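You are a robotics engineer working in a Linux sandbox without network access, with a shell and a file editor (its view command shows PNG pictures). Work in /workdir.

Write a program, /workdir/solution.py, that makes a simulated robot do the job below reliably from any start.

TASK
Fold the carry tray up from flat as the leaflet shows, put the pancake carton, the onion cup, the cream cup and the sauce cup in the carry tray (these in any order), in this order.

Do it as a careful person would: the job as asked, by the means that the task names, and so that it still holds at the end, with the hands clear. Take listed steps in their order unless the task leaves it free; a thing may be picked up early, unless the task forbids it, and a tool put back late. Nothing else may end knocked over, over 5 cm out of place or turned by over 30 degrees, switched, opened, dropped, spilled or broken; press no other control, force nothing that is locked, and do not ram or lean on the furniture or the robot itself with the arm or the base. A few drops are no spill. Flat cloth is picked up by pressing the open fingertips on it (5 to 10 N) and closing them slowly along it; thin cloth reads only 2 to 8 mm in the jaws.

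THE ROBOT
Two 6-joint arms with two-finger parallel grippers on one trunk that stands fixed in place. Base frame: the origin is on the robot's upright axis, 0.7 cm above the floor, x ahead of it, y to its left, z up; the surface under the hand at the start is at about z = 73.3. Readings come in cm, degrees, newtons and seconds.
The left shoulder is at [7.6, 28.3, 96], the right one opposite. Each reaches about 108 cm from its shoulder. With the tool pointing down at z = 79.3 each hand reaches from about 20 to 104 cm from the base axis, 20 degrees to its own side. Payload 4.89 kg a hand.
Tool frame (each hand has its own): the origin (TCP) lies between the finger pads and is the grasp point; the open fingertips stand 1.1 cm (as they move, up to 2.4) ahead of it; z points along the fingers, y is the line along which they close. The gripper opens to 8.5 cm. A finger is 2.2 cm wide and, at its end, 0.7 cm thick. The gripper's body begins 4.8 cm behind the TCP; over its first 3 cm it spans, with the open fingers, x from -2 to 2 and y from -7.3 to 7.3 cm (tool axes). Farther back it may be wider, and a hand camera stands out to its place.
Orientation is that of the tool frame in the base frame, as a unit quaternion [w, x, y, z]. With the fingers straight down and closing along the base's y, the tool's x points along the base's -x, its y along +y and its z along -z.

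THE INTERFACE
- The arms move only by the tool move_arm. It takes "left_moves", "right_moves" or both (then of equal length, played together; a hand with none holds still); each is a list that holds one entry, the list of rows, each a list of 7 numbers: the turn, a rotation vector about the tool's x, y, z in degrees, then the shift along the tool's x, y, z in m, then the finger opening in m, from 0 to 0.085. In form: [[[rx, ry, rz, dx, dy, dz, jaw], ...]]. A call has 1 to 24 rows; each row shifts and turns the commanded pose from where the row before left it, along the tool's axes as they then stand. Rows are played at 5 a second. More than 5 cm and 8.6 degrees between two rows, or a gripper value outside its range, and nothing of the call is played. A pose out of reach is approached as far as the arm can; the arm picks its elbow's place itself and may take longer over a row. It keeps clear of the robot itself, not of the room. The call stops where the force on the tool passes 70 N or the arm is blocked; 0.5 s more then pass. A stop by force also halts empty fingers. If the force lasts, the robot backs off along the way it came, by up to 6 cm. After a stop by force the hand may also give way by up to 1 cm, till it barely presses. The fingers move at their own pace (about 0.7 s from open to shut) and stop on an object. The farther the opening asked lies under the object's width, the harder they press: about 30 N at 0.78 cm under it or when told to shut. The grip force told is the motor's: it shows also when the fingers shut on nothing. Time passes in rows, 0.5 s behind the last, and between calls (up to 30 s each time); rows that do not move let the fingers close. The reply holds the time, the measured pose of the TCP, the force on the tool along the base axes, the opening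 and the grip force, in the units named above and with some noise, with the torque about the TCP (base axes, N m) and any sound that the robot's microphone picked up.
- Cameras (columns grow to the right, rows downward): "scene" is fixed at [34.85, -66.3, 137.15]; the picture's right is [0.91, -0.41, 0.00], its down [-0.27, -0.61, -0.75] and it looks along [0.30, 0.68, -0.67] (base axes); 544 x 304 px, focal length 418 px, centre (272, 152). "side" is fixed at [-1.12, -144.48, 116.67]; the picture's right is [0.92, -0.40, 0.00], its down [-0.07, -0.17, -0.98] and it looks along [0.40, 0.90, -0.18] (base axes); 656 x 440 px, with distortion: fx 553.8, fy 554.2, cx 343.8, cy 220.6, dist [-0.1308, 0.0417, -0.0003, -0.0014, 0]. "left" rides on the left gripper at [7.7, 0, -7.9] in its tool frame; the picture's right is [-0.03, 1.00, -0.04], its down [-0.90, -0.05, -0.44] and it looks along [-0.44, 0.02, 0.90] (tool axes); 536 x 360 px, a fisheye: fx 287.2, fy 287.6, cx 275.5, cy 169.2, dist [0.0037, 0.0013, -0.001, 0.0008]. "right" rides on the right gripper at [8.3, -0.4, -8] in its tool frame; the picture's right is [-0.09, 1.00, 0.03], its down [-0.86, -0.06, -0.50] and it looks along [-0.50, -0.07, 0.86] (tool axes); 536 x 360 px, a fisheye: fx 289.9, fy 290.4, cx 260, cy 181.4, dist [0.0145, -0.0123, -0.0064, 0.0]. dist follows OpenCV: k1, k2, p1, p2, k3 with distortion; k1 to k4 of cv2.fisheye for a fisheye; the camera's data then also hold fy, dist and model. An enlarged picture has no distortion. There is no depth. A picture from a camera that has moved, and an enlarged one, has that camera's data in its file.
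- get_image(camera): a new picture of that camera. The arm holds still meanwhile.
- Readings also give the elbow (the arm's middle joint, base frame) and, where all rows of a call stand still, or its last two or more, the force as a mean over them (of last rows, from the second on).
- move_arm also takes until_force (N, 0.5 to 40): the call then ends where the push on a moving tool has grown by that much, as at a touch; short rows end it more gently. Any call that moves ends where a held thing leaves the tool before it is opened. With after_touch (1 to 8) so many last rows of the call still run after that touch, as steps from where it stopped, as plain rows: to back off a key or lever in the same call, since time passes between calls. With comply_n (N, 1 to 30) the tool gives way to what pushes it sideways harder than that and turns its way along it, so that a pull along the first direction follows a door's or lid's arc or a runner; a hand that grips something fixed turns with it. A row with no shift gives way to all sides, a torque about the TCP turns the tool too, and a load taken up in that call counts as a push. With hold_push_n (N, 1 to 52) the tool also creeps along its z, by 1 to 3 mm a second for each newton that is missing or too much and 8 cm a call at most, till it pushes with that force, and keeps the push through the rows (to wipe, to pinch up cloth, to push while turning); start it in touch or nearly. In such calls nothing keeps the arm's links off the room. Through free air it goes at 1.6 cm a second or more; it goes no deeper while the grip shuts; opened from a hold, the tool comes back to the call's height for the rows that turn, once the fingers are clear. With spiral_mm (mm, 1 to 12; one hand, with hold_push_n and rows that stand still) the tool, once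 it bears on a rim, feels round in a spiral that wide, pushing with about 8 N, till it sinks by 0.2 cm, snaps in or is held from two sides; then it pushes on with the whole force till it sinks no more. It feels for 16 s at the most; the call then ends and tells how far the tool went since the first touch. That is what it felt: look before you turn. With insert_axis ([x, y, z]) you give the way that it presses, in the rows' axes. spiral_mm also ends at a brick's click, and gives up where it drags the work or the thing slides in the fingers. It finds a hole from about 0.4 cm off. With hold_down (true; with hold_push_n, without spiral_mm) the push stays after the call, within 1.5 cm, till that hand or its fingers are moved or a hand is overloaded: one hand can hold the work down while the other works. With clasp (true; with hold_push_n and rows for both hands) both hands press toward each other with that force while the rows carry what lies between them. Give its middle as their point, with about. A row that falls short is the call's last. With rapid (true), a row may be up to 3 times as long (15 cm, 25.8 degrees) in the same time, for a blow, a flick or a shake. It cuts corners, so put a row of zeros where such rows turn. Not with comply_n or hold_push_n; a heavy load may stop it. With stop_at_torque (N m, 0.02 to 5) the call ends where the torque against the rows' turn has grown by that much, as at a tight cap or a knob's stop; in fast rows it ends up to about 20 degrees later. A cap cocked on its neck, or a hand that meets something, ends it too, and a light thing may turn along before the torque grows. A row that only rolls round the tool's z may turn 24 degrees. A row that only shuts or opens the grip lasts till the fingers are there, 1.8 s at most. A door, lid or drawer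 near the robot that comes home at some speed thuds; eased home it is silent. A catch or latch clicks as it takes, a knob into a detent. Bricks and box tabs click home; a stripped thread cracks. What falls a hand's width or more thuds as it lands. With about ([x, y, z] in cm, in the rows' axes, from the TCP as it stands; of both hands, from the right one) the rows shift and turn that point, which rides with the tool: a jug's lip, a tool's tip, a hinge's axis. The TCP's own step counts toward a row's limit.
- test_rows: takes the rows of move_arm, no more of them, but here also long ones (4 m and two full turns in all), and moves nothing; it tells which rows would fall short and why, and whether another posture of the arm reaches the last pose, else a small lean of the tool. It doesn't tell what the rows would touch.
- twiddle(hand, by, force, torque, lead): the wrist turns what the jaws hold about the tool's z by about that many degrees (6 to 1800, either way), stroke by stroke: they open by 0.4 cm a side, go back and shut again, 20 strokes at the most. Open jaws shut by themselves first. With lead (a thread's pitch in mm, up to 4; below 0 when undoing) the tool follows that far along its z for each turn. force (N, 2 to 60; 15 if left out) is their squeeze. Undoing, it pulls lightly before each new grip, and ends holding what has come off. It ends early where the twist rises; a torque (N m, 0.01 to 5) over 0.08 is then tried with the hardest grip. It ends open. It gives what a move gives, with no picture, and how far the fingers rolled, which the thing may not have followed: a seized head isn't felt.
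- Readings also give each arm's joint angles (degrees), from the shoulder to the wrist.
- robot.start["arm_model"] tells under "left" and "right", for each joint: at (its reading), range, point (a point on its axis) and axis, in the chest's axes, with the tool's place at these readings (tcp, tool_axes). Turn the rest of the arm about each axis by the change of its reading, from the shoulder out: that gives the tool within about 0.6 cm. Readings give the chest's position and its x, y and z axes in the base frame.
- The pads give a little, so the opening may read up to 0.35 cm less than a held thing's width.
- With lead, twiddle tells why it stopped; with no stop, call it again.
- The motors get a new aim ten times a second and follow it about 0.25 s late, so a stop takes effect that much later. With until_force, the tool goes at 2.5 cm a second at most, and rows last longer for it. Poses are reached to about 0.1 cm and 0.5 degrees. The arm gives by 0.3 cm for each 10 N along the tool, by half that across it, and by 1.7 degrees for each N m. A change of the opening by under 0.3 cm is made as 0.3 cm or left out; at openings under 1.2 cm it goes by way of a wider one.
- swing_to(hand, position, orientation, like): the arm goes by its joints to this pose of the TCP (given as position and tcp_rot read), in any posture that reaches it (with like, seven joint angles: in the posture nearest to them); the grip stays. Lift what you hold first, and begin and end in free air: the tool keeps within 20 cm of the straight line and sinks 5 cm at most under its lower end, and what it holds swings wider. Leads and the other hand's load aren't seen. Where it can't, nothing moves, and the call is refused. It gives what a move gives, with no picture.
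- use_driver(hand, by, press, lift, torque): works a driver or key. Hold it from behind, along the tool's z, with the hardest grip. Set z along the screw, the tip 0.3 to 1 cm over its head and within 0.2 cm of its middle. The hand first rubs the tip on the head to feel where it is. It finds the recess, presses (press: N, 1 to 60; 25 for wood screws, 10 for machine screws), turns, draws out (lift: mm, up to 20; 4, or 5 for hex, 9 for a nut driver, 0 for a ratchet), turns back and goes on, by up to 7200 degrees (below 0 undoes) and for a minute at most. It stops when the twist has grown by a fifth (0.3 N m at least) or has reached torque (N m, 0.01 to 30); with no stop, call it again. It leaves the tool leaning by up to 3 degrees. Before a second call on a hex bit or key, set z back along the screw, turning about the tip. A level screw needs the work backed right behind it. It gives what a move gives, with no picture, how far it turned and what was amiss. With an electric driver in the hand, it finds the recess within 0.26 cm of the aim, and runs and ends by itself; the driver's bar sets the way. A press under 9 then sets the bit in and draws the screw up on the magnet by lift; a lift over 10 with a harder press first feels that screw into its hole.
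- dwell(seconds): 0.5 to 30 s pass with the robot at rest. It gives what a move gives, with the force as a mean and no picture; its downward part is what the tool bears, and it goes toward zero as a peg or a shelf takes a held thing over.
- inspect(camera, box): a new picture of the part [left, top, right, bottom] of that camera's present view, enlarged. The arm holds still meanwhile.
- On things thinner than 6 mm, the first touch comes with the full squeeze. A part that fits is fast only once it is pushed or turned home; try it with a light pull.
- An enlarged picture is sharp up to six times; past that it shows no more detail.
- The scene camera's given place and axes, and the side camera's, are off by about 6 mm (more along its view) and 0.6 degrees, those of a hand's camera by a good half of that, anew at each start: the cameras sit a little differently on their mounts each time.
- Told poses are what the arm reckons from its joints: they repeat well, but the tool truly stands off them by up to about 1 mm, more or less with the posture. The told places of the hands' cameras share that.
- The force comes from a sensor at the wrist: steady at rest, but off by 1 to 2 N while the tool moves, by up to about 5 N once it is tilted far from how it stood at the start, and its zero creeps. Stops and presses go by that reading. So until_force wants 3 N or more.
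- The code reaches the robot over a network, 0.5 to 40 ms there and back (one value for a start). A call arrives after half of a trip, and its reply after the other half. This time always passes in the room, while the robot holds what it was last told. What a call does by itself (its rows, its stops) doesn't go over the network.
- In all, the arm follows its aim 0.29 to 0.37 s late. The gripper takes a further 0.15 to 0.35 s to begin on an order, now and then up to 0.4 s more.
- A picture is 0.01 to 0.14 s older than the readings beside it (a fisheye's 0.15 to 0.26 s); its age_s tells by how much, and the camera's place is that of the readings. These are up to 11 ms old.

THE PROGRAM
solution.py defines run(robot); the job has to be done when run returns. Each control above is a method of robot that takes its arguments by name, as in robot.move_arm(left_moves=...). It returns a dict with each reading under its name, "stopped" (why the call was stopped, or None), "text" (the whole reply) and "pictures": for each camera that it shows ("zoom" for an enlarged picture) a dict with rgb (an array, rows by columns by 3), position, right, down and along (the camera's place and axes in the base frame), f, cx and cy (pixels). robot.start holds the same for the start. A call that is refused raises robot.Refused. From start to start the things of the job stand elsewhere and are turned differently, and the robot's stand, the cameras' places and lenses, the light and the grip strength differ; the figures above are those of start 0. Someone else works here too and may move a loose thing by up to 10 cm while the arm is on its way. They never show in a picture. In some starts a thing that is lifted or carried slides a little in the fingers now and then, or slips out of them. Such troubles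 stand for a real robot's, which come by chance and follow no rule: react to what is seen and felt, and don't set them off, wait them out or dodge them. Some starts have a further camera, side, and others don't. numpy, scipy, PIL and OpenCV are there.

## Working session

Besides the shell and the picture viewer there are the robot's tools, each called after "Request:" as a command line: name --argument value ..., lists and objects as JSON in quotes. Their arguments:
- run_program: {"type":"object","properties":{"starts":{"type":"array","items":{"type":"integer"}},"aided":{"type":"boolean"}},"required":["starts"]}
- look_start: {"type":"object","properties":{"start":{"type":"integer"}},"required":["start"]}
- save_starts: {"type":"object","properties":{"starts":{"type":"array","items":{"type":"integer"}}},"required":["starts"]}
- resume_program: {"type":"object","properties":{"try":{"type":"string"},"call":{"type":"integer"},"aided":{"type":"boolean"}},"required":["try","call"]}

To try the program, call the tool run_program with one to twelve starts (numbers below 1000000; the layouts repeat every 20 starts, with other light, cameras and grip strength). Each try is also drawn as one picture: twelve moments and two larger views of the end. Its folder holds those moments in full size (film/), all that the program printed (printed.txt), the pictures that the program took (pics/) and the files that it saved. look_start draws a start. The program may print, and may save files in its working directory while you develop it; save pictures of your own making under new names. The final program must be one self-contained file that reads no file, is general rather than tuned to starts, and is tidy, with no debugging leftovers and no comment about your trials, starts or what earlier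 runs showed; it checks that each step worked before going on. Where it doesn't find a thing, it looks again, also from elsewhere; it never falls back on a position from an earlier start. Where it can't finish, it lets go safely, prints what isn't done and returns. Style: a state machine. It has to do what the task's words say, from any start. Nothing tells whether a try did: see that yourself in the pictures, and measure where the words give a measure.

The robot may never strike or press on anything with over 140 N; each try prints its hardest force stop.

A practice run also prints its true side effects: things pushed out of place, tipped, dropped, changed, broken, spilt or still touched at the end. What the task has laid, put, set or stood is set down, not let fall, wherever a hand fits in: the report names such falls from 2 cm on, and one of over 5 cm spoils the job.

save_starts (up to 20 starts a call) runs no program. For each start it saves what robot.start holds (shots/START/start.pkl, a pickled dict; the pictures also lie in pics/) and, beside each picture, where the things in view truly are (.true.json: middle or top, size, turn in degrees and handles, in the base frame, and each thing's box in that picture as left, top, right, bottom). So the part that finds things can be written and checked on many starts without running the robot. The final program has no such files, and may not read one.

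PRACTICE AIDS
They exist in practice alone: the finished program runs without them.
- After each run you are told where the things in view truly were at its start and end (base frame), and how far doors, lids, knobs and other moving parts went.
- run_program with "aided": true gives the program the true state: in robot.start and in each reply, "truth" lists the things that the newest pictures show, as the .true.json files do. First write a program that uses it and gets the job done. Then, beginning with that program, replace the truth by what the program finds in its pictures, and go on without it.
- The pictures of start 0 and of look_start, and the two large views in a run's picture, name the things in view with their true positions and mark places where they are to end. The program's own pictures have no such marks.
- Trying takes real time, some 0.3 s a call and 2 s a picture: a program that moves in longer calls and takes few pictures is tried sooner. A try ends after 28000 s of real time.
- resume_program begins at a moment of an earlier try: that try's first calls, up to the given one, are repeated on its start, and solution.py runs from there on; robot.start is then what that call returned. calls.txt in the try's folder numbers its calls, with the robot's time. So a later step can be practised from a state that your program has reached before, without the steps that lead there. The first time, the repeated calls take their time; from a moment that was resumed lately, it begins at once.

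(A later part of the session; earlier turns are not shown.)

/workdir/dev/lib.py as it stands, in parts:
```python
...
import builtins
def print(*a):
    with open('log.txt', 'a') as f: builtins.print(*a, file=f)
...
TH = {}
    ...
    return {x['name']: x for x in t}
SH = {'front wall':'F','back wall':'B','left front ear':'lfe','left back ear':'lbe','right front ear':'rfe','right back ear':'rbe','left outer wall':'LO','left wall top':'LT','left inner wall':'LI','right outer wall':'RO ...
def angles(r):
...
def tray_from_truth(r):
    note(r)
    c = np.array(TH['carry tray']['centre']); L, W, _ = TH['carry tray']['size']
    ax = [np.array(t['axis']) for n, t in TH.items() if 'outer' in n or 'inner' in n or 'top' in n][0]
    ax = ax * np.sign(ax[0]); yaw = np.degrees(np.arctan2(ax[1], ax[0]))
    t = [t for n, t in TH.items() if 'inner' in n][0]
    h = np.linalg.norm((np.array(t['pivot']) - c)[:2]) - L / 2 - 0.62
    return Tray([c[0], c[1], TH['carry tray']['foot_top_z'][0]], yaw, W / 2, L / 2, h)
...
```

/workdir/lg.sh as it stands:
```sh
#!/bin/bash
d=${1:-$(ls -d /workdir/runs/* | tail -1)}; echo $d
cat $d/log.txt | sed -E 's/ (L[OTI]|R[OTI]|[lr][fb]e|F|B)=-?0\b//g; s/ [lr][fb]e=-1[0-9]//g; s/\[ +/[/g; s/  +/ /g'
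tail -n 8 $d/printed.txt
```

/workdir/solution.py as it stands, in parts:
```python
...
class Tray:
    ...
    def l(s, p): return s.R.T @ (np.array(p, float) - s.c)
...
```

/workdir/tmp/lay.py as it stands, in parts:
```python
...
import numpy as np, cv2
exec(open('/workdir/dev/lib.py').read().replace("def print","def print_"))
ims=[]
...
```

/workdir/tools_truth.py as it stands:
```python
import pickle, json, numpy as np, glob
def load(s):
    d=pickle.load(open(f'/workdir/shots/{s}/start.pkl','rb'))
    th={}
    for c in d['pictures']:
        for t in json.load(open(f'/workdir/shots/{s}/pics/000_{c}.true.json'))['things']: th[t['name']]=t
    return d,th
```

View /workdir/tmp/a.png

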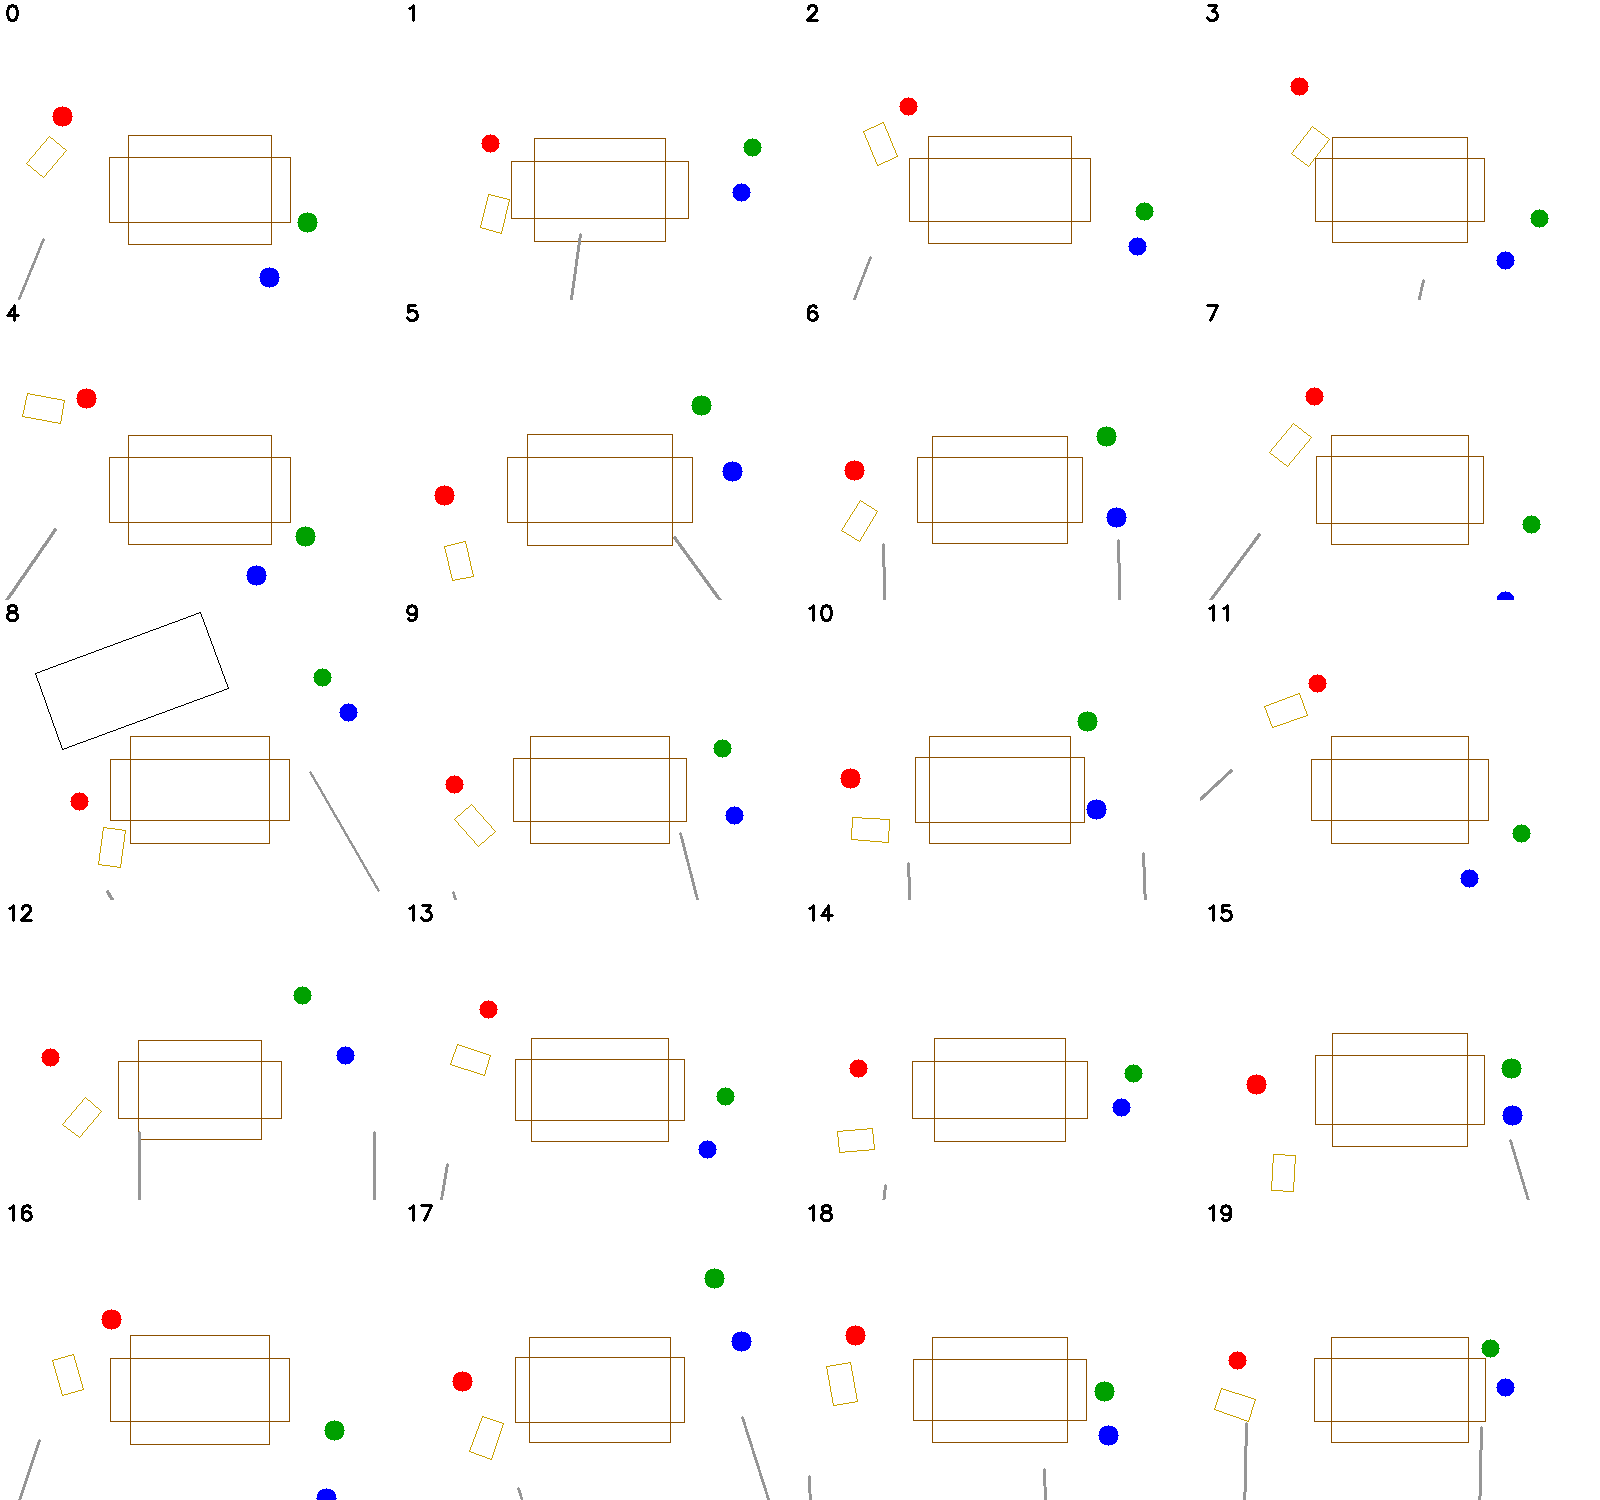

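```bash
cd /workdir && cat > tmp/sz.py <<'EOF'
import sys; sys.path.insert(0,'/workdir')
from tools_truth import load
exec(open('/workdir/dev/lib.py').read().replace("def print","def print_"))
for s in range(20):
    st,t=load(s); TH.clear()
    T=tray_from_truth({'truth':list(t.values())})
    print(s, 'W %.1f L %.1f h %.2f'%(2*T.a,2*T.b,T.h), *[t[n]['size'] for n in ('pancake carton','onion cup','cream cup','sauce cup') if n in t], np.round(st['left_position']), np.round(st['right_position']), T.c)
st,t=load(6)
for n in t: print(n, {k:v for k,v in t[n].items() if k not in('name','box')}) if ('right' in n or 'tray' not in n or 'back wall' in n) else 0
EOF
python3 tmp/sz.py
```

```text
0 W 15.3 L 20.8 h 5.34 [8.5, 5.2, 4.3] [4.9, 4.9, 3.2] [4.9, 4.9, 3.2] [4.9, 4.9, 3.2] [ 63.  35. 104.] [ 64. -19.  98.] [65.  -1.9 73.3]
1 W 13.7 L 19.5 h 5.48 [8.2, 5.1, 4.2] [4.5, 4.5, 3.5] [4.5, 4.5, 3.5] [4.5, 4.5, 3.5] [ 44.  47. 106.] [ 47.   3. 101.] [51.2 24.8 73.8]
2 W 15.0 L 21.4 h 5.17 [8.7, 5.3, 4.0] [4.5, 4.5, 3.5] [4.5, 4.5, 3.5] [4.5, 4.5, 3.5] [ 52.  21. 103.] [ 71. -33. 102.] [66.2  5.  73.2]
3 W 15.0 L 19.4 h 5.06 [8.3, 5.1, 4.2] [4.6, 4.6, 3.6] [4.6, 4.6, 3.6] [4.6, 4.6, 3.6] [ 55.  10. 107.] [ 56. -50. 104.] [ 59.8 -17.8  73.7]
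4 W 15.4 L 20.9 h 5.30 [9.1, 5.6, 3.7] [4.9, 4.9, 3.6] [4.9, 4.9, 3.6] [4.9, 4.9, 3.6] [ 62.  42. 108.] [ 53. -18.  99.] [67.4  5.1 74.1]
5 W 15.6 L 21.4 h 5.42 [8.4, 5.1, 3.9] [4.8, 4.8, 3.4] [4.8, 4.8, 3.4] [4.8, 4.8, 3.4] [ 56.   3. 106.] [ 56. -58. 101.] [ 59.7 -20.3  74.2]
6 W 15.6 L 18.6 h 4.98 [8.2, 5.0, 4.1] [4.8, 4.8, 3.2] [4.8, 4.8, 3.2] [4.8, 4.8, 3.2] [ 58.  34. 101.] [ 57. -16. 100.] [52.5  0.  74.3]
7 W 16.1 L 19.0 h 5.04 [9.0, 5.5, 3.8] [4.5, 4.5, 3.6] [4.5, 4.5, 3.6] [4.5, 4.5, 3.6] [ 69.  30. 102.] [ 60. -15.  98.] [68.6  7.6 74. ]
8 W 14.6 L 20.5 h 5.35 [8.8, 5.4, 4.1] [4.7, 4.7, 3.6] [4.7, 4.7, 3.6] [4.7, 4.7, 3.6] [ 55.  10. 103.] [ 50. -35. 106.] [49.7 -3.2 73.8]
9 W 15.1 L 20.0 h 5.10 [8.7, 5.4, 4.1] [4.4, 4.4, 3.2] [4.4, 4.4, 3.2] [4.4, 4.4, 3.2] [ 59.  16. 108.] [ 63. -48. 107.] [ 54.8 -11.9  74.1]
10 W 15.7 L 20.1 h 4.84 [8.8, 5.4, 3.8] [5.1, 5.1, 3.5] [5.1, 5.1, 3.5] [5.1, 5.1, 3.5] [ 59.  33. 100.] [ 55. -10. 102.] [56.5  5.5 73.8]
11 W 14.7 L 20.0 h 5.30 [8.8, 5.4, 4.0] [4.7, 4.7, 3.2] [4.7, 4.7, 3.2] [4.7, 4.7, 3.2] [ 57.  21. 103.] [ 60. -28. 100.] [66.3 -2.6 73.9]
12 W 13.5 L 17.8 h 5.08 [8.3, 5.1, 4.0] [4.4, 4.4, 3.6] [4.4, 4.4, 3.6] [4.4, 4.4, 3.6] [ 51.  40. 101.] [ 56.  -6. 102.] [50.1 13.6 73.7]
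13 W 14.6 L 20.0 h 4.90 [8.4, 5.1, 4.3] [4.7, 4.7, 3.4] [4.7, 4.7, 3.4] [4.7, 4.7, 3.4] [70. 31. 99.] [ 50. -24. 107.] [63.7 -4.8 73.2]
14 W 13.7 L 19.7 h 5.32 [8.3, 5.1, 3.8] [4.5, 4.5, 3.5] [4.5, 4.5, 3.5] [4.5, 4.5, 3.5] [ 62.  39. 103.] [ 59. -17. 106.] [65.6  3.4 74.1]
15 W 16.3 L 18.4 h 5.21 [8.6, 5.3, 4.1] [4.9, 4.9, 3.2] [4.9, 4.9, 3.2] [4.9, 4.9, 3.2] [ 55.  24. 107.] [ 58. -35. 101.] [59.  -6.3 73.8]
16 W 15.0 L 20.4 h 5.40 [8.6, 5.3, 4.1] [4.8, 4.8, 3.2] [4.8, 4.8, 3.2] [4.8, 4.8, 3.2] [ 64.  26. 107.] [ 64. -32. 102.] [63.7 -4.4 73.1]
17 W 15.4 L 20.2 h 4.81 [8.9, 5.4, 4.0] [5.0, 5.0, 3.5] [5.0, 5.0, 3.5] [5.0, 5.0, 3.5] [ 50.  25. 109.] [ 53. -18. 106.] [56.4  2.4 74.9]
18 W 14.5 L 19.7 h 5.14 [9.4, 5.8, 3.7] [4.9, 4.9, 3.4] [4.9, 4.9, 3.4] [4.9, 4.9, 3.4] [64. 10. 97.] [ 53. -42. 100.] [ 59.3 -17.9  73.1]
19 W 14.9 L 19.9 h 5.03 [8.7, 5.3, 3.7] [4.6, 4.6, 3.3] [4.6, 4.6, 3.3] [4.6, 4.6, 3.3] [ 52.  20. 104.] [ 62. -31.  98.] [48.6 -8.5 74. ]
pancake carton {'centre': [45.8, 33.5, 76.3], 'size': [8.2, 5.0, 4.1], 'yaw': 147.0, 'tilt': 0, 'foot_top_z': [74.3, 78.4]}
onion cup {'centre': [57.8, 34.6, 75.9], 'size': [4.8, 4.8, 3.2], 'yaw': -116.0, 'tilt': 0, 'foot_top_z': [74.3, 77.5]}
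cream cup {'centre': [45.4, -27.5, 75.9], 'size': [4.8, 4.8, 3.2], 'yaw': -41.0, 'tilt': 0, 'foot_top_z': [74.3, 77.5]}
sauce cup {'centre': [64.7, -25.7, 75.9], 'size': [4.8, 4.8, 3.2], 'yaw': -94.0, 'tilt': 0, 'foot_top_z': [74.3, 77.5]}
carry tray right inner wall {'centre': [52.2, -17.4, 74.4], 'handles': [[52.2, -19.0, 74.4]], 'moves': 'turns', 'axis': [-1.0, 0.02, 0.0], 'pivot': [52.2, -14.9, 74.4], 'now': 0.0, 'shut_open': [90.0, 0.0]}
carry tray right wall top {'centre': [52.2, -14.6, 74.4], 'moves': 'turns', 'axis': [-1.0, 0.02, 0.0], 'pivot': [52.2, -14.2, 74.4], 'now': 0.0, 'shut_open': [90.0, 0.0]}
carry tray right back ear {'centre': [62.4, -12.6, 74.4], 'handles': [[61.9, -15.6, 74.4]], 'moves': 'turns', 'axis': [-1.0, 0.02, 0.0], 'pivot': [62.7, -9.1, 74.4], 'now': 0.0, 'shut_open': [90.0, 0.0]}
carry tray right outer wall {'centre': [52.3, -11.8, 74.4], 'moves': 'turns', 'axis': [-1.0, 0.02, 0.0], 'pivot': [52.3, -9.3, 74.4], 'now': 0.0, 'shut_open': [90.0, 0.0]}
carry tray right front ear {'centre': [42.1, -12.2, 74.4], 'handles': [[42.5, -15.3, 74.4]], 'moves': 'turns', 'axis': [-1.0, 0.02, 0.0], 'pivot': [42.0, -8.8, 74.4], 'now': 0.0, 'shut_open': [90.0, 0.0]}
carry tray back wall {'centre': [62.8, -0.1, 74.4], 'moves': 'turns', 'axis': [-0.02, -1.0, 0.0], 'pivot': [60.3, -0.1, 74.4], 'now': 0.0, 'shut_open': [90.0, 0.0]}
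```

```bash
cd /workdir && cat > dev/core.py <<'EOF'
"""Folds a carry tray up from its flat blank and loads it with a carton and three cups."""
import cv2
import numpy as np
from scipy import ndimage
from scipy.optimize import least_squares
from scipy.spatial.transform import Rotation

SIDE = {'left': 1, 'right': -1}
OTHER = {'left': 'right', 'right': 'left'}
DOWN = np.diag([-1.0, 1.0, -1.0])
UP = np.array([0.0, 0.0, 1.0])
WIDE = 8.5            # widest opening of the jaws
TIP = 2.4             # shut fingertips ahead of the TCP
HALF_FINGER = 1.1     # half a finger's width
CARD = 0.3            # thickness of the card
RIM = 0.62            # strip between an end's outer and inner wall
TRAVEL = 13.0         # fingertip height that clears every flap


class StepFailed(Exception):
    """A step did not give the result that it should."""


def sn(deg):
    return np.sin(np.radians(deg))


def cs(deg):
    return np.cos(np.radians(deg))


def rot(axis, deg):
    c, s = cs(deg), sn(deg)
    return np.array({'x': [[1, 0, 0], [0, c, -s], [0, s, c]],
                     'y': [[c, 0, s], [0, 1, 0], [-s, 0, c]],
                     'z': [[c, -s, 0], [s, c, 0], [0, 0, 1]]}[axis])


def reach(opening):
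    """How far the fingertips stand ahead of the TCP at this opening."""
    return np.sqrt(5.7 ** 2 - (opening / 2 - 0.55) ** 2) - 3.28


def crosswise(side):
    """Fingers down and closing along x, with the camera toward this side."""
    return rot('z', -90 * side) @ DOWN


class Arms:
    """Plays paths of absolute poses (position, rotation, opening) as rows of move_arm."""

    def __init__(self, robot):
        self.robot = robot
        self.reply = robot.start
        self.aim = {hand: self.pose(hand) for hand in SIDE}
        self.jaw = {hand: float(np.clip(self.width(hand), 0, WIDE)) for hand in SIDE}
        self.clicks = 0

    def pose(self, hand):
        w, x, y, z = self.reply[hand + '_tcp_rot']
        return np.array(self.reply[hand + '_position'], float), Rotation.from_quat([x, y, z, w]).as_matrix()

    def force(self, hand):
        return np.array(self.reply.get(hand + '_mean force', self.reply[hand + '_contact_force']), float)

    def width(self, hand):
        return self.reply[hand + '_gripper_width']

    def squeeze(self, hand):
        return self.reply[hand + '_grip_force']

    def sync(self, hand):
        self.aim[hand] = self.pose(hand)

    def dwell(self, seconds):
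        self._take(self.robot.dwell(seconds=seconds))

    def move(self, hand, path, step=3.0, rest=0, **options):
        """Follows the path; returns why it was stopped, or None."""
        rows, poses = self._rows(hand, path, step)
        rows += [[0.0] * 6 + rows[-1][6:]] * rest
        poses += poses[-1:] * rest
        for end in range(len(rows) % 24 or 24, len(rows) + 1, 24):
            self._take(self.robot.move_arm(**{hand + '_moves': [rows[max(0, end - 24):end]]}, **options))
            self.aim[hand], self.jaw[hand] = poses[end - 1], rows[end - 1][6] * 100
            if self.reply['stopped']:
                self.aim = {each: self.pose(each) for each in SIDE}
                return self.reply['stopped']
        return None

    def travel(self, hand, path, step=3.5):
        """Follows a path through free air and makes sure that its end is reached."""
        for _ in range(3):
            stopped = self.move(hand, path, step)
            if stopped:
                raise StepFailed(stopped)
            (p, R), (q, S) = self.aim[hand], self.pose(hand)
            turn = Rotation.from_matrix(R.T @ S).as_rotvec()
            if np.linalg.norm(q - p) < 0.3 and np.linalg.norm(turn) < 0.025:
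                self.aim[hand] = p + 0.3 * (q - p), R @ Rotation.from_rotvec(0.3 * turn).as_matrix()
                return
            self.sync(hand)
            path = path[-1:]
        raise StepFailed(f'the {hand} hand does not reach its place')

    def shifted(self, hand, by, jaw=None):
        p, R = self.aim[hand]
        return p + by, R, self.jaw[hand] if jaw is None else jaw

    def _take(self, reply):
        self.reply = reply
        self.clicks += sum(line.count('click') for line in reply['text'].splitlines() if line.startswith('heard'))

    def _rows(self, hand, path, step):
        rows, poses = [], []
        p, R = self.aim[hand]
        for q, S, jaw in path:
            turn = Rotation.from_matrix(R.T @ S).as_rotvec(degrees=True)
            count = max(1, int(np.ceil(max(np.linalg.norm(q - p) / step, np.linalg.norm(turn) / 8) - 1e-6)))
            shift, twist = (q - p) / count, Rotation.from_rotvec(turn / count, degrees=True).as_matrix()
            for _ in range(count):
                rows.append([float(v) for v in (*turn / count, *R.T @ shift / 100, min(jaw / 100, 0.085))])
                p, R = p + shift, R @ twist
                poses.append((p, R))
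        return rows, poses


EOF
cat > dev/stub.py <<'EOF'
class Tray:
    def __init__(self, centre, yaw, a, b, h):
        self.centre, self.yaw, self.a, self.b, self.h = np.array(centre, float), yaw, a, b, h
    @property
    def axes(self): return rot('z', self.yaw)
    def world(self, p): return self.centre + np.asarray(p, float) @ self.axes.T
    def local(self, p): return (np.asarray(p, float) - self.centre) @ self.axes
    def pose(self, p, R, jaw=0.0, at=(0, 0, TIP)):
        R = self.axes @ R
        return self.world(p) - R @ np.array(at, float), R, jaw
import pickle, builtins
np.set_printoptions(precision=2, suppress=True, linewidth=200)
def log(*a):
    with open('log.txt', 'a') as f: builtins.print(*a, file=f)
TH = {}
SH = {'front wall':'F','back wall':'B','left front ear':'lfe','left back ear':'lbe','right front ear':'rfe','right back ear':'rbe','left outer wall':'LO','left wall top':'LT','left inner wall':'LI','right outer wall':'RO','right wall top':'RT','right inner wall':'RI'}
def note(r):
    t = r.get('truth') or []
    for x in t: TH[x['name']] = dict(x)
    return {x['name']: x for x in t}
def true_tray(r, T=None):
    t = note(r); c = np.array(TH['carry tray']['centre'])
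    if T is None:
        L, W, _ = TH['carry tray']['size']
        h = np.mean([np.linalg.norm((np.array(x['pivot']) - c)[:2]) - L / 2 - 0.62 * ('inner' in n) for n, x in TH.items() if 'inner' in n or 'wall top' in n])
        T = Tray([c[0], c[1], TH['carry tray']['foot_top_z'][0]], 0, W / 2, L / 2, h)
    T.centre[:2] = c[:2]; T.yaw = (TH['carry tray']['yaw']) % 180 - 90
    return T
LAST = {}
def sh(J, tag, h):
    A, T = J.arms, J.tray; p, R = A.pose(h); t = note(A.reply)
    now = {v: round(t['carry tray ' + k]['now']) for k, v in SH.items() if 'carry tray ' + k in t}
    if 'carry tray' in t: now['T'] = (*t['carry tray']['centre'][:2], t['carry tray']['yaw'])
    ch = ' '.join('%s=%s' % (k, v) for k, v in now.items() if (LAST.get(k, 0) != v if k == 'T' else abs(LAST.get(k, 0) - v) > 1))
    LAST.update({k: v for k, v in now.items() if k == 'T' or abs(LAST.get(k, 0) - v) > 1})
    log('%.0f' % A.reply['time'], h[0], tag, T.local(p + R[:, 2] * TIP), 'F', np.round(A.force(h) @ T.axes, 1), *(['w', A.width(h), A.squeeze(h)] if A.width(h) > 0.2 else []), ch, *[l for l in A.reply['text'].splitlines() if l.startswith('heard')], (A.reply.get('stopped') or '')[:70])
def record(J, tag, h):
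    r = J.arms.robot.get_image(camera=h); note(r); pic = dict(r['pictures'][h]); pic['rgb'] = cv2.imencode('.png', pic['rgb'])[1]
    with open('views.pkl', 'ab') as f: pickle.dump(dict(tag=tag, hand=h, pic=pic, poses={k: J.arms.pose(k) for k in SIDE}, jaws={k: J.arms.width(k) for k in SIDE}, truth=dict(TH)), f)
EOF
cat > dev/job0.py <<'EOF'
class Job:
    def __init__(self, robot):
        self.arms = Arms(robot)
        self.tray = None
        self.holder = None

    def tip(self, hand, at=(0, 0, TIP)):
        p, R = self.arms.pose(hand)
        return self.tray.local(p + R @ np.array(at, float))

    def push(self, hand):
        return self.arms.force(hand) @ self.tray.axes

    def go_over(self, hand, pose):
        """Up to the travel height, across, and down to the pose."""
        level = self.tray.centre[2] + TRAVEL + TIP
        (p, R), (q, S, jaw) = self.arms.aim[hand], pose
        path = [self.arms.shifted(hand, UP * max(0, level - p[2]))]
        above = q + UP * max(0, level - q[2])
        if Rotation.from_matrix(R.T @ S).magnitude() > 2:
            path.append(((path[0][0] + above) / 2, self.tray.axes @ DOWN, jaw))
        self.arms.travel(hand, path + [(above, S, jaw), pose])

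    def park(self, hand):
        self.go_over(hand, self.tray.pose([-2, 30 * SIDE[hand], 24], DOWN, WIDE))

    def look(self, hand, tag):
        e = SIDE[hand]
        self.go_over(hand, self.tray.pose([0, e * (self.tray.b + 2), 19], crosswise(e), WIDE))
        true_tray(self.arms.reply, self.tray); sh(self, 'look ' + tag, hand)
        record(self, tag, hand)

    def hold(self, hand, x=0.0, across=False, brace=(0, 0)):
        arms, tray, e = self.arms, self.tray, SIDE[hand]
        if across:
            R, at, y = rot('x', -12 * e) @ crosswise(e), (HALF_FINGER, 0, TIP), tray.b - 3.2
        else:
            R, at, y = rot('x', -22 * e) @ DOWN, (0, 0.7 * e, TIP), 4.5
        self.go_over(hand, tray.pose([x, e * y, 1.2], R, 0, at))
        arms.move(hand, [arms.shifted(hand, -2.5 * UP)], 0.3, until_force=5); sh(self, 'touch', hand)
        press = dict(hold_push_n=42, hold_down=True, insert_axis=[float(v) for v in -UP @ arms.aim[hand][1]])
        arms.move(hand, [arms.shifted(hand, 0)], rest=10, **press); sh(self, 'hold', hand)
        drag = (arms.force(hand) + tray.axes @ [*brace, 0]) * [1, 1, 0]
        arms.move(hand, [arms.shifted(hand, drag / 30)], rest=6, **press); sh(self, 'hold', hand)
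        self.holder = hand

    def let_go(self):
        hand, self.holder = self.holder, None
        self.arms.sync(hand)
        self.arms.move(hand, [self.arms.shifted(hand, 3.5 * UP)], 0.5, rest=1)
        self.arms.sync(hand); sh(self, 'unhold', hand)

    def bite(self, hand, at, edge, outward):
        """Presses the fingertip on a flat flap's edge; returns the distance from the hinge reached."""
        self.go_over(hand, at(edge + 0.9, 0.6))
        self.arms.move(hand, [at(edge + 0.9, -0.15), at(edge - 0.2, -0.15)], 0.25, rest=3)
        radius = edge - 0.2
        for _ in range(5):
            force = self.push(hand) @ outward; sh(self, 'bite %.2f' % (edge - radius), hand)
            if force > 14:
                return radius
            radius -= min(0.4, (16 - force) / 30)
            self.arms.move(hand, [at(radius, -0.15)], 0.2, rest=3)
        raise StepFailed('no edge felt')

    def long_wall(self, hand, s, top=150):
        arms, tray, e = self.arms, self.tray, SIDE[hand]
        h = tray.h
        def at(u, z, y=0):
            return tray.pose([s * (tray.a + u), y, z], DOWN, 0, (s * HALF_FINGER, 0, TIP))
        r = self.bite(hand, at, h, [s, 0, 0])
        arms.move(hand, [at(r * cs(t), r * sn(t)) for t in range(3, 61, 3)], rest=3); sh(self, 'lift', hand)
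        y = 5.5 * e
        arms.move(hand, [at(h + 0.8, 4), at(h + 0.8, 0.6, y)], 1, rest=1); sh(self, 'rel', hand)
        path = [at(h * cs(t) + 0.15, h * sn(t) - np.interp(t, [30, 90], [1.9, 1.0]), y) for t in range(30, 91, 10)]
        r = h - 1.15
        path += [at(r * cs(t) + 0.15 * sn(t), 0.15 + r * sn(t) - 0.15 * cs(t), y) for t in np.linspace(98, top + 4, 8)]
        arms.move(hand, path, 1, rest=3); sh(self, 'fold', hand)
        arms.dwell(10)
        arms.move(hand, [at(2.5, 4, y)], 1, rest=2); sh(self, 'rel', hand)

    def ear(self, hand, s, wall=85, top=145):
        arms, tray, e = self.arms, self.tray, SIDE[hand]
        hinge = np.array([s * (tray.a + 3.2 * cs(wall) / sn(wall)), e * (tray.b - 0.35)])
        def at(t):
            along, normal = np.array([-s * sn(t), e * cs(t)]), np.array([s * cs(t), e * sn(t)])
            p = hinge + 4 * along + normal * (0.15 + np.abs(normal) @ [HALF_FINGER, 0.9])
            return tray.pose([*p, 1.6], DOWN)
        self.go_over(hand, at(-22))
        arms.move(hand, [at(t) for t in np.linspace(0, top, 11)], rest=3); sh(self, 'ear', hand)
        arms.dwell(6)
        arms.move(hand, [at(t) for t in np.linspace(top - 15, 55, 6)], rest=1); sh(self, 'rel', hand)

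    def crease(self, hand, x=0.0, top=105):
        arms, tray, e = self.arms, self.tray, SIDE[hand]
        H = tray.h - 0.2
        def at(u, z):
            return tray.pose([x, e * (tray.b + tray.h + RIM + u), z], crosswise(e), 0, (-HALF_FINGER, 0, TIP))
        r = self.bite(hand, at, H, [0, e, 0])
        arms.move(hand, [at(r * cs(t), (r + 0.1) * sn(t)) for t in range(3, 61, 3)], rest=3); sh(self, 'lift', hand)
        arms.move(hand, [at(H + 0.8, 4), at(H + 0.8, 0.6)], 1, rest=1); sh(self, 'rel', hand)
        path = [at(H * cs(t) + 0.15, H * sn(t) - np.interp(t, [55, 90], [0.8, 1.1])) for t in range(20, 91, 10)]
        for t in np.linspace(95, top + 4, 4):
            r = H - 1.25 - (t - 90) * 0.015
            path.append(at(r * cs(t) + 0.15 * sn(t), 0.15 + r * sn(t) - 0.15 * cs(t)))
        arms.move(hand, path, 0.6, rest=3); sh(self, 'fold', hand)
        arms.dwell(3)
        arms.move(hand, [at(H + 0.5, 3.5)], 1, rest=1); sh(self, 'rel', hand)

    def lift_end(self, hand):
        arms, tray, e = self.arms, self.tray, SIDE[hand]
        def at(outer, inner, jaw):
            u = (tray.h + RIM) * cs(outer) + (tray.h - 2) * cs(outer + inner)
            z = (tray.h + RIM) * sn(outer) + (tray.h - 2) * sn(outer + inner) + 0.15
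            return tray.pose([0, e * (tray.b + u), z], rot('x', e * (outer + inner - 90)) @ DOWN, jaw)
        self.go_over(hand, at(0, 70, 5))
        arms.move(hand, [at(0, 70, 0)], rest=2); sh(self, 'grip', hand)
        arms.move(hand, [at(t, 68 - t * 0.27, 0) for t in range(10, 61, 10)], 0.6, rest=2); sh(self, 'up', hand)
        arms.move(hand, [arms.shifted(hand, 0, WIDE)], rest=2); sh(self, 'open', hand)
        arms.travel(hand, [tray.pose([0, e * (tray.b + 7), 11.5], DOWN, WIDE)], 1)

    def roll_end(self, hand):
        arms, tray, e, other = self.arms, self.tray, SIDE[hand], OTHER[hand]
        h = tray.h; X = 4.3
        def at(v, z, w=0, jaw=None, tilt=0):
            return tray.pose([-X, e * (tray.b - v), z], rot('x', -e * tilt) @ DOWN, w if jaw is None else jaw, (0, -e * w / 2, reach(w)))
        def arc(t):
            return 0.11 + 3.6 * sn(t) - 0.15 * cs(t) - np.interp(t, [70, 100], [0.8, 0]), h + 0.79 + 3.6 * cs(t) + 0.15 * sn(t)
        self.go_over(hand, at(-h - 3.5, 1.2, tilt=20)); sh(self, 'low', hand)
        arms.move(hand, [at(-h - 1, 1.4, tilt=20), at(-3.8, h - 2, tilt=10), at(-1.8, h - 1.4)], 0.6, rest=2); sh(self, 'raise', hand)
        arms.dwell(6)
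        arms.move(hand, [at(-1.8, h), at(-0.9, h + 1.2), at(*arc(55)), at(*arc(70)), at(3.2, h + 1.3)], 0.6, rest=2); sh(self, 'over', hand)
        arms.move(hand, [at(3.2, h + 1.3, w) for w in np.linspace(1.2, 5.2, 11)], rest=3); sh(self, 'open', hand)
        arms.move(hand, [at(*arc(t), 5.2) for t in range(90, 141, 10)], 0.5, rest=2); sh(self, 'roll', hand)
        v, z = arc(140)
        arms.move(hand, [at(v, z, w) for w in np.linspace(4.8, v + 0.4, 6)], rest=3); sh(self, 'straddle', hand)
        for w, z in [(2.2, 1.7), (1.5, 1.3), (0.9, 1.2)]:
            arms.move(hand, [at(w - 0.12, z, w)], 0.3, rest=6); sh(self, 'pinch', hand)
        self.let_go()
        R = rot('x', 25 * e) @ crosswise(-e)
        arms.travel(other, [tray.pose([0, -4 * e, 10], R), tray.pose([X, e * (tray.b - 3), 9], R), tray.pose([X, e * (tray.b - 0.6), h + 1.2], R)], 2); sh(self, 'pinched', hand)
        arms.move(other, [arms.shifted(other, -1.2 * UP)], 0.3, rest=2); sh(self, 'top', other)
        for i in range(8):
            arms.move(other, [arms.shifted(other, -0.35 * UP)], 0.2, rest=3); sh(self, 'press', other)
            if self.push(other)[2] > 30: break
        sh(self, 'pinched', hand)
        arms.move(hand, [arms.shifted(hand, 0, 2.0)], rest=2); sh(self, 'open', hand)
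        for i in range(8):
            if self.push(other)[2] > 32: break
            arms.move(other, [arms.shifted(other, -0.35 * UP)], 0.2, rest=3); sh(self, 'press', other)
        arms.dwell(2)
        arms.move(other, [arms.shifted(other, 5 * UP)], 0.6); sh(self, 'off', other)
        arms.travel(other, [tray.pose([0, -5 * e, 12], R)])
        log('CLICKS', arms.clicks)

def run(robot):
    J = Job(robot); J.tray = T = true_tray(robot.start); log(T.centre, T.yaw, T.a, T.b, T.h)
    for hand in SIDE: record(J, 'start', hand)
    for hand in SIDE: J.park(hand); record(J, 'park', hand)
    for hand, e in SIDE.items():
        for p, R in [([-3, 0, 27], DOWN), ([0, e * 8, 27], rot('z', -100 * e) @ DOWN), ([0, 0, 14], rot('z', 40 * e) @ DOWN)]:
            J.go_over(hand, T.pose(p, R, WIDE)); record(J, 'cal', hand)
        J.park(hand)
    true_tray(J.arms.reply, T)
    J.hold('left')
    for s in (1, -1):
        J.look('right', 'wall'); J.long_wall('right', s)
    for hand in ('right', 'left'):
        if hand == 'left':
            J.let_go(); J.look('left', 'free'); J.hold('right', across=True, brace=(0, 3))
        J.look(hand, 'ears')
        for s in (1, -1): J.ear(hand, s)
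        J.look(hand, 'eared')
    for hand in ('left', 'right'):
        if hand == 'right':
            J.look('right', 'free'); J.hold('left', across=True, brace=(0, -3)); J.look(hand, 'end')
        J.crease(hand); J.look(hand, 'creased')
        J.lift_end(hand); J.look(hand, 'lifted')
        J.roll_end(hand); J.look(hand, 'rolled')
    for hand in SIDE: J.park(hand); record(J, 'park', hand)
EOF
cat dev/core.py dev/stub.py dev/job0.py > solution.py
```

```text
(no output)
```

Request:
run_program --starts '[0]' --aided true

```text
start 0: the program ran to its end; ended at 460 s after 175 calls; force stops 0; side effects: none; picture: runs/025_start0/film.png
truly, at the start (base frame, cm): carry tray middle [65.0, -1.9, 73.5], turned -67.0 degrees; pancake carton middle [58.3, 34.9, 75.4], turned -18.0 degrees; carry tray inside top [65.4, -1.8, 73.6], turned -67.0 degrees; onion cup middle [68.7, 35.1, 74.9], turned -116.0 degrees; cream cup middle [52.0, -25.2, 74.9], turned -137.0 degrees; sauce cup middle [67.7, -28.5, 74.9], turned -86.0 degrees; carry tray right front ear middle [60.8, -18.3, 73.5], turned to 0.0 degrees (shut 90.0, open 0.0); carry tray right wall top middle [71.2, -16.7, 73.5], turned to 0.0 degrees (shut 90.0, open 0.0); carry tray right outer wall middle [70.0, -14.0, 73.5], turned to 0.0 degrees (shut 90.0, open 0.0); carry tray right inner wall middle [72.3, -19.3, 73.5], turned to 0.0 degrees (shut 90.0, open 0.0); carry tray front wall middle [55.5, -5.9, 73.5], turned to 0.0 degrees (shut 90.0, open 0.0); carry tray right back ear middle [79.6, -10.5, 73.5], turned to 0.0 degrees (shut 90.0, open 0.0); carry tray back wall middle [74.5, 2.0, 73.5], turned to 0.0 degrees (shut 90.0, open 0.0); carry tray left inner wall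 middle [57.8, 15.5, 73.5], turned to 0.0 degrees (shut 90.0, open 0.0); carry tray left back ear middle [69.2, 14.4, 73.5], turned to 0.0 degrees (shut 90.0, open 0.0); carry tray left front ear middle [50.5, 6.6, 73.5], turned to 0.0 degrees (shut 90.0, open 0.0)
truly, at the end (base frame, cm): carry tray middle [64.5, -1.2, 73.5], turned -67.0 degrees; pancake carton middle [58.3, 34.9, 75.4], turned -18.0 degrees; carry tray inside top [64.9, -1.0, 73.6], turned -67.0 degrees; onion cup middle [68.7, 35.1, 74.9], turned -116.0 degrees; cream cup middle [52.0, -25.2, 74.9], turned -137.0 degrees; sauce cup middle [67.7, -28.5, 74.9], turned -86.0 degrees; carry tray left wall top middle [59.0, 11.6, 77.8], turned to 11.3 degrees (shut 90.0, open 0.0); carry tray right wall top middle [70.0, -13.9, 77.8], turned to 10.1 degrees (shut 90.0, open 0.0); carry tray left inner wall middle [59.9, 9.6, 79.2], turned to 92.3 degrees (shut 90.0, open 0.0); carry tray right inner wall middle [69.2, -12.0, 79.2], turned to 93.1 degrees (shut 90.0, open 0.0); carry tray left outer wall middle [59.7, 9.9, 75.5], turned to 51.2 degrees (shut 90.0, open 0.0); carry tray right outer wall middle [69.3, -12.3, 75.5], turned to 50.3 degrees (shut 90.0, open 0.0); carry tray right front ear middle [60.5, -17.6, 73.6], turned to 1.1 degrees (shut 90.0, open 0.0); carry tray left front ear middle [49.8, 7.2, 73.6], turned to 1.3 degrees (shut 90.0, open 0.0); carry tray left back ear middle [68.5, 15.3, 73.6], turned to 1.3 degrees (shut 90.0, open 0.0); carry tray right back ear middle [79.2, -9.5, 73.6], turned to 1.1 degrees (shut 90.0, open 0.0)
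truly, parts that move: carry tray right front ear turns from 90 (shut) to 0 (open) degrees: 0 at the start, 0 to 1.1 on the way, 1.1 at the end; carry tray right wall top turns from 90 (shut) to 0 (open) degrees: 0 at the start, 0 to 23.7 on the way, 10.1 at the end; carry tray right outer wall turns from 90 (shut) to 0 (open) degrees: 0 at the start, 0 to 89.3 on the way, 50.3 at the end; carry tray right inner wall turns from 90 (shut) to 0 (open) degrees: 0 at the start, 0 to 154.8 on the way, 93.1 at the end; carry tray front wall turns from 90 (shut) to 0 (open) degrees: 0 at the start, 0 to 2.4 on the way, 2.4 at the end; carry tray right back ear turns from 90 (shut) to 0 (open) degrees: 0 at the start, 0 to 1.1 on the way, 1.1 at the end; carry tray back wall turns from 90 (shut) to 0 (open) degrees: 0 at the start, 0 to 1.2 on the way, 1.1 at the end; carry tray left inner wall turns from 90 (shut) to 0 (open) degrees: 0 at the start, 0 to 154.3 on the way, 92.3 at the end
```

```bash
cd /workdir; ./lg.sh | cut -c1-200
```

```text
/workdir/runs/025_start0
[65. -1.9 73.3] 23.0 7.65 10.4 5.250791707336671
37 l touch [0.01 3.86 0.36] F [-1.6 0.5 1.6] T=(65.0, -1.9, -67.0) stopped in row 7 (left hand): the force on the tool changed by as much
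40 l hold [0.02 3.85 0.23] F [-7.9 6.6 35.2] 
42 l hold [0.01 3.84 0.23] F [-1.6 2.2 41.7] 
46 r look wall [-0. -12.48 18.96] F [-0.3 0.4 0.4] w 8.53 0.1 
53 r bite 0.20 [13.98 -0.03 0. ] F [7.5 0.1 2.8] 
55 r bite 0.48 [13.97 -0.03 0.01] F [14.8 -0.4 2.1] 
60 r lift [11.14 0.05 4.07] F [0.6 0.1 0.1] T=(64.9, -2.0, -68.0) 
63 r rel [14.82 -5.5 0.54] F [0.3 0.3 0.1] 
68 r fold [5.14 -5.51 2.02] F [-0.1 0.2 0.3] 
81 r rel [11.26 -5.51 3.92] F [0.2 0.6 0. ] 
85 r look wall [0.35 -12.4 18.93] F [-0.1 -0.4 -0.2] w 8.53 0.1 
92 r bite 0.20 [-13.93 0.05 0.01] F [-5.2 0.6 5. ] T=(65.0, -2.0, -68.0) 
94 r bite 0.56 [-13.92 0.05 0.02] F [-14.3 0.4 7.1] 
99 r lift [-11.09 -0.02 3.99] F [0.2 0.3 -0.2] F=2 T=(65.0, -1.9, -67.0) 
102 r rel [-14.77 -5.56 0.53] F [-0.1 -0.4 0.2] 
107 r fold [-5.12 -5.56 1.99] F [0.1 -0.1 0.4] 
120 r rel [-11.2 -5.58 3.87] F [0.1 0.1 -0.4] 
124 r look ears [-0.32 -12.45 18.89] F [0.1 -0.9 0.4] w 8.53 0.1 
131 r ear [4.37 -7.68 1.56] F [0.4 0.2 -0.3] 
139 r rel [5.58 -13.58 1.53] F [0.2 0. -0.1] 
147 r ear [-4.3 -7.57 1.66] F [0.1 -0.8 0.1] 
156 r rel [-5.53 -13.5 1.58] F [0.9 0.6 0. ] 
160 r look eared [-0.04 -12.34 18.95] F [-0.1 -0.2 0.3] w 8.53 0.0 
162 l unhold [-0.24 3.92 1.81] F [-1.2 0.5 0.1] T=(64.8, -1.9, -67.0) 
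167 l look free [0.2 12.3 18.98] F [0. -0.4 -0.1] w 8.53 0.1 
171 r touch [-0.02 -6.06 0.51] F [0.1 0.9 1.4] stopped in row 6 (right hand): the force on the tool changed by as muc
174 r hold [-0.01 -6.06 0.44] F [-10.5 2.9 35.9] 
176 r hold [-0.01 -6.06 0.44] F [-3.7 0.2 41.1] 
178 l look ears [-0.02 12.43 19.06] F [-0.1 0.1 0.3] w 8.53 0.0 
186 l ear [4.35 7.59 1.63] F [0.1 -0.2 0.1] 
194 l rel [5.56 13.55 1.61] F [-0.2 -0.3 0.2] 
201 l ear [-4.35 7.62 1.59] F [0. 0. 0.] 
209 l rel [-5.55 13.54 1.63] F [0.2 -0.2 0.1] 
213 l look eared [0. 12.35 19.04] F [-0.2 0.5 0.1] w 8.53 0.1 
219 l bite 0.20 [-0.05 22.41 -0.04] F [0.5 8.7 3.7] 
220 l bite 0.44 [-0.04 22.41 -0.03] F [-0.1 15.7 7.2] 
225 l lift [-0.05 19.73 4.06] F [0. 4.3 2.2] LT=13 LI=50 
228 l rel [-0.04 23.16 0.62] F [0.1 -0.3 0.4] LT=1 LI=22 
233 l fold [-0.03 16.4 3.57] F [-0.2 3.2 1.1] LO=4 LT=12 LI=95 
239 l rel [-0.01 22.86 3.56] F [-0.1 0.4 -0.1] LO=1 LT=1 LI=53 
241 l look creased [-0.07 12.36 18.99] F [-0.1 0.5 -0.3] w 8.53 0.1 
247 l grip [0.05 17.38 3.24] F [-1. 1.4 0.5] w 0.27 24.7 LT=3 LI=65 
252 l up [0. 12.08 8.2 ] F [1.2 1. -2.7] w 0.27 24.3 LO=61 LI=48 
254 l open [-0.02 12.03 8.28] F [1.3 -0.1 -1. ] w 8.53 0.0 LO=27 LT=1 LI=54 
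259 l look lifted [0.03 12.4 18.98] F [0. 0.3 -0.5] w 8.53 0.1 
263 l low [-4.34 19.15 1.21] F [-0.9 0.5 1. ] 
268 l raise [-4.31 12.26 3.87] F [0.2 2.2 -0.5] LO=86 
278 l over [-4.28 7.2 6.63] F [-0.3 0.9 1.2] LT=6 LI=80 
282 l open [-4.31 9.85 6.3 ] F [-0.7 0.2 1.1] w 5.2 0.1 LO=78 LI=87 
285 l roll [-4.29 10.47 3.19] F [-0.5 -0.2 2.1] w 5.2 0.5 LT=9 LI=126 
287 l straddle [-4.33 9.39 3.36] F [0.7 1.2 -0.2] w 2.99 2.0 LO=87 LT=7 LI=128 
289 l pinch [-4.3 9.33 2.63] F [-1. 2.2 1.2] w 2.07 2.0 LO=95 LI=143 stopped in row 4 (left hand): the held thing left the tool; the comman
292 l pinch [-4.27 9.87 1.46] F [0.1 2.8 3.6] w 1.6 2.5 LO=89 LT=12 LI=153 
295 l pinch [-4.26 10.12 1.34] F [-0.7 2.9 1.9] w 0.99 3.4 LT=20 
297 r unhold [-0.32 -5.91 1.98] F [0.5 0.7 0.7] T=(64.9, -2.0, -67.0) 
300 l pinched [-4.26 10.1 1.24] F [-1.1 1.5 1.2] w 0.95 2.6 T=(64.9, -1.9, -67.0) 
302 r top [4.28 9.85 5.8 ] F [-2.1 0.4 12.2] T=(64.9, -2.0, -67.0) 
304 r press [4.29 9.86 5.79] F [-4. 0.2 18.7] 
305 r press [4.28 9.86 5.78] F [-6.5 -0.2 26.8] LT=22 
307 r press [4.3 9.85 5.76] F [-8.2 -0.4 33.1] 
307 l pinched [-4.26 10.09 1.25] F [1.5 1.3 -0.1] w 0.92 1.0 
308 l open [-4.31 10.12 1.3 ] F [0.3 0.2 -0.1] w 2.01 0.3 LT=25 LI=144 
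313 r off [4.33 9.8 9.14] F [2.6 -2.2 -0.6] LO=82 LT=19 LI=147 T=(65.0, -1.9, -67.0) 
CLICKS 0
320 l look rolled [-0.39 11.25 19.09] F [0.2 0. -0.2] w 8.53 0.1 LO=52 LT=11 LI=93 T=(64.4, -0.8, -69.0) 
322 r look free [0.02 -12.28 19.02] F [1.1 0.4 -0.1] w 8.53 0.1 
326 l touch [0.01 6.2 0.46] F [-0.2 0.6 1.2] T=(64.3, -0.8, -69.0) stopped in row 6 (left hand): the force on the tool changed by as much
328 l hold [-0.01 6.16 0.39] F [-7.6 6.6 35.8] T=(64.4, -0.8, -69.0) 
330 l hold [-0.02 6.16 0.39] F [-1.4 2.8 41.3] 
332 r look end [0.01 -12.39 18.99] F [1.3 0.3 -0.2] w 8.53 0.0 
338 r bite 0.20 [0.04 -22.32 -0.02] F [1.5 -3.7 3.7] 
340 r bite 0.60 [0.04 -22.32 -0.01] F [1.8 -11.7 3.4] 
341 r bite 0.74 [0.03 -22.31 0. ] F [1.7 -15.4 3.2] 
346 r lift [-0.02 -19.69 3.85] F [0.1 -4.6 2.2] RT=14 RI=48 T=(64.3, -0.7, -69.0) 
349 r rel [-0.03 -23.19 0.56] F [1. -0.3 0.4] RT=1 RI=22 
354 r fold [0. -16.37 3.58] F [2.2 -3.7 2.1] RO=3 RT=12 RI=94 
360 r rel [-0. -22.92 3.45] F [0.3 0.6 0.6] RO=1 RT=1 RI=53 
362 r look creased [-0.03 -12.47 19. ] F [0.3 -0.9 0.1] w 8.47 0.0 
367 r grip [0.02 -17.39 3.2 ] F [1.4 -0.4 2.2] w 0.27 24.9 RT=3 RI=65 
372 r up [0.08 -12.09 8.2 ] F [0.1 -1.4 -4. ] w 0.27 24.5 RO=62 RI=48 
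374 r open [0.05 -12.04 8.28] F [0.7 -1.1 -1.5] w 8.53 0.0 RO=28 RT=1 RI=53 T=(64.3, -0.8, -69.0) 
379 r look lifted [0.04 -12.25 19. ] F [0.2 -0.6 0.6] w 8.53 0.1 
383 r low [-4.38 -19.1 1.18] F [0.2 0.3 2.2] 
388 r raise [-4.27 -12.23 3.86] F [1.6 -2.4 0.8] RO=85 RT=3 
398 r over [-4.25 -7.19 6.58] F [1.6 -0.2 1.8] RT=6 RI=81 
402 r open [-4.22 -9.8 6.28] F [-0.3 1. 1.8] w 5.27 0.6 RO=79 RI=87 T=(64.4, -0.8, -69.0) 
405 r roll [-4.22 -10.47 3.11] F [0.2 0.6 2.4] w 5.27 0.8 RT=9 RI=127 
407 r straddle [-4.22 -9.31 3.41] F [0.3 -1. 2.2] w 2.96 3.3 RO=87 RT=7 RI=129 
409 r pinch [-4.24 -9.42 1.94] F [0.6 -0.7 2.8] w 2.35 1.7 RO=89 RI=146 stopped in row 6 (right hand): the held thing left the tool; the comma
411 r pinch [-4.24 -9.82 1.53] F [0.1 -1. 4.6] w 1.5 2.9 RT=12 RI=155 
414 r pinch [-4.28 -10.07 1.34] F [1.5 -0.6 3. ] w 0.95 2.2 RT=21 
415 l unhold [0.07 6.17 0.46] F [-0.5 1.4 2.6] T=(64.3, -0.8, -69.0) stopped in row 3 (right hand): the held thing left the tool; the comma
418 r pinched [-4.27 -10.13 1.27] F [-0.5 -0.7 0.4] w 0.95 1.9 T=(64.4, -0.8, -69.0) 
420 l top [4.34 -9.89 5.68] F [-2.6 2.3 9.4] T=(64.4, -0.7, -69.0) 
422 l press [4.35 -9.93 5.68] F [-3.9 3.2 15. ] 
423 l press [4.35 -9.95 5.66] F [-4.8 2.9 20.1] T=(64.4, -0.7, -70.0) 
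425 l press [4.35 -10.03 5.68] F [-5.9 3.3 27.3] RO=87 RT=23 T=(64.4, -0.6, -70.0) 
426 l press [4.35 -10.05 5.67] F [-6.8 3.3 32.8] 
426 r pinched [-4.27 -10.14 1.27] F [3.2 -2.1 -1.8] w 0.95 2.6 
429 r open [-4.26 -10.17 1.24] F [0.8 -0.5 0. ] w 2.11 1.7 RO=75 RT=19 T=(64.9, -0.2, -73.0) 
431 l press [4.37 -9.84 3.56] F [-0.9 2.2 1.6] T=(65.0, -0.2, -73.0) 
433 l press [4.36 -9.88 3.21] F [-0.7 2.7 1.9] RT=21 T=(65.2, -0.2, -74.0) 
434 l press [4.32 -9.86 2.86] F [-0.5 2.5 2. ] T=(65.4, -0.2, -75.0) 
436 l press [4.41 -9.93 2.49] F [-1.4 2.1 1.5] T=(65.7, -0.2, -76.0) 
438 l press [4.32 -9.91 2.17] F [-0.7 2.5 1.6] T=(65.8, -0.3, -77.0) 
439 l press [4.39 -9.92 1.73] F [-1.6 2. 1.3] RO=77 T=(66.1, -0.4, -78.0) 
441 l press [4.33 -9.96 1.46] F [-0.3 2. 1.4] T=(66.2, -0.4, -79.0) 
442 l press [4.31 -9.91 1.07] F [-0.8 2. 1.1] T=(66.3, -0.5, -79.0) 
447 l off [4.28 -9.96 6.01] F [-1.2 0.8 -0.3] 
CLICKS 0
453 r look rolled [-0.49 -11.97 19.03] F [0.2 0.1 -0.8] w 8.47 0.1 RO=50 RT=10 RI=93 T=(64.5, -1.2, -67.0) 
```

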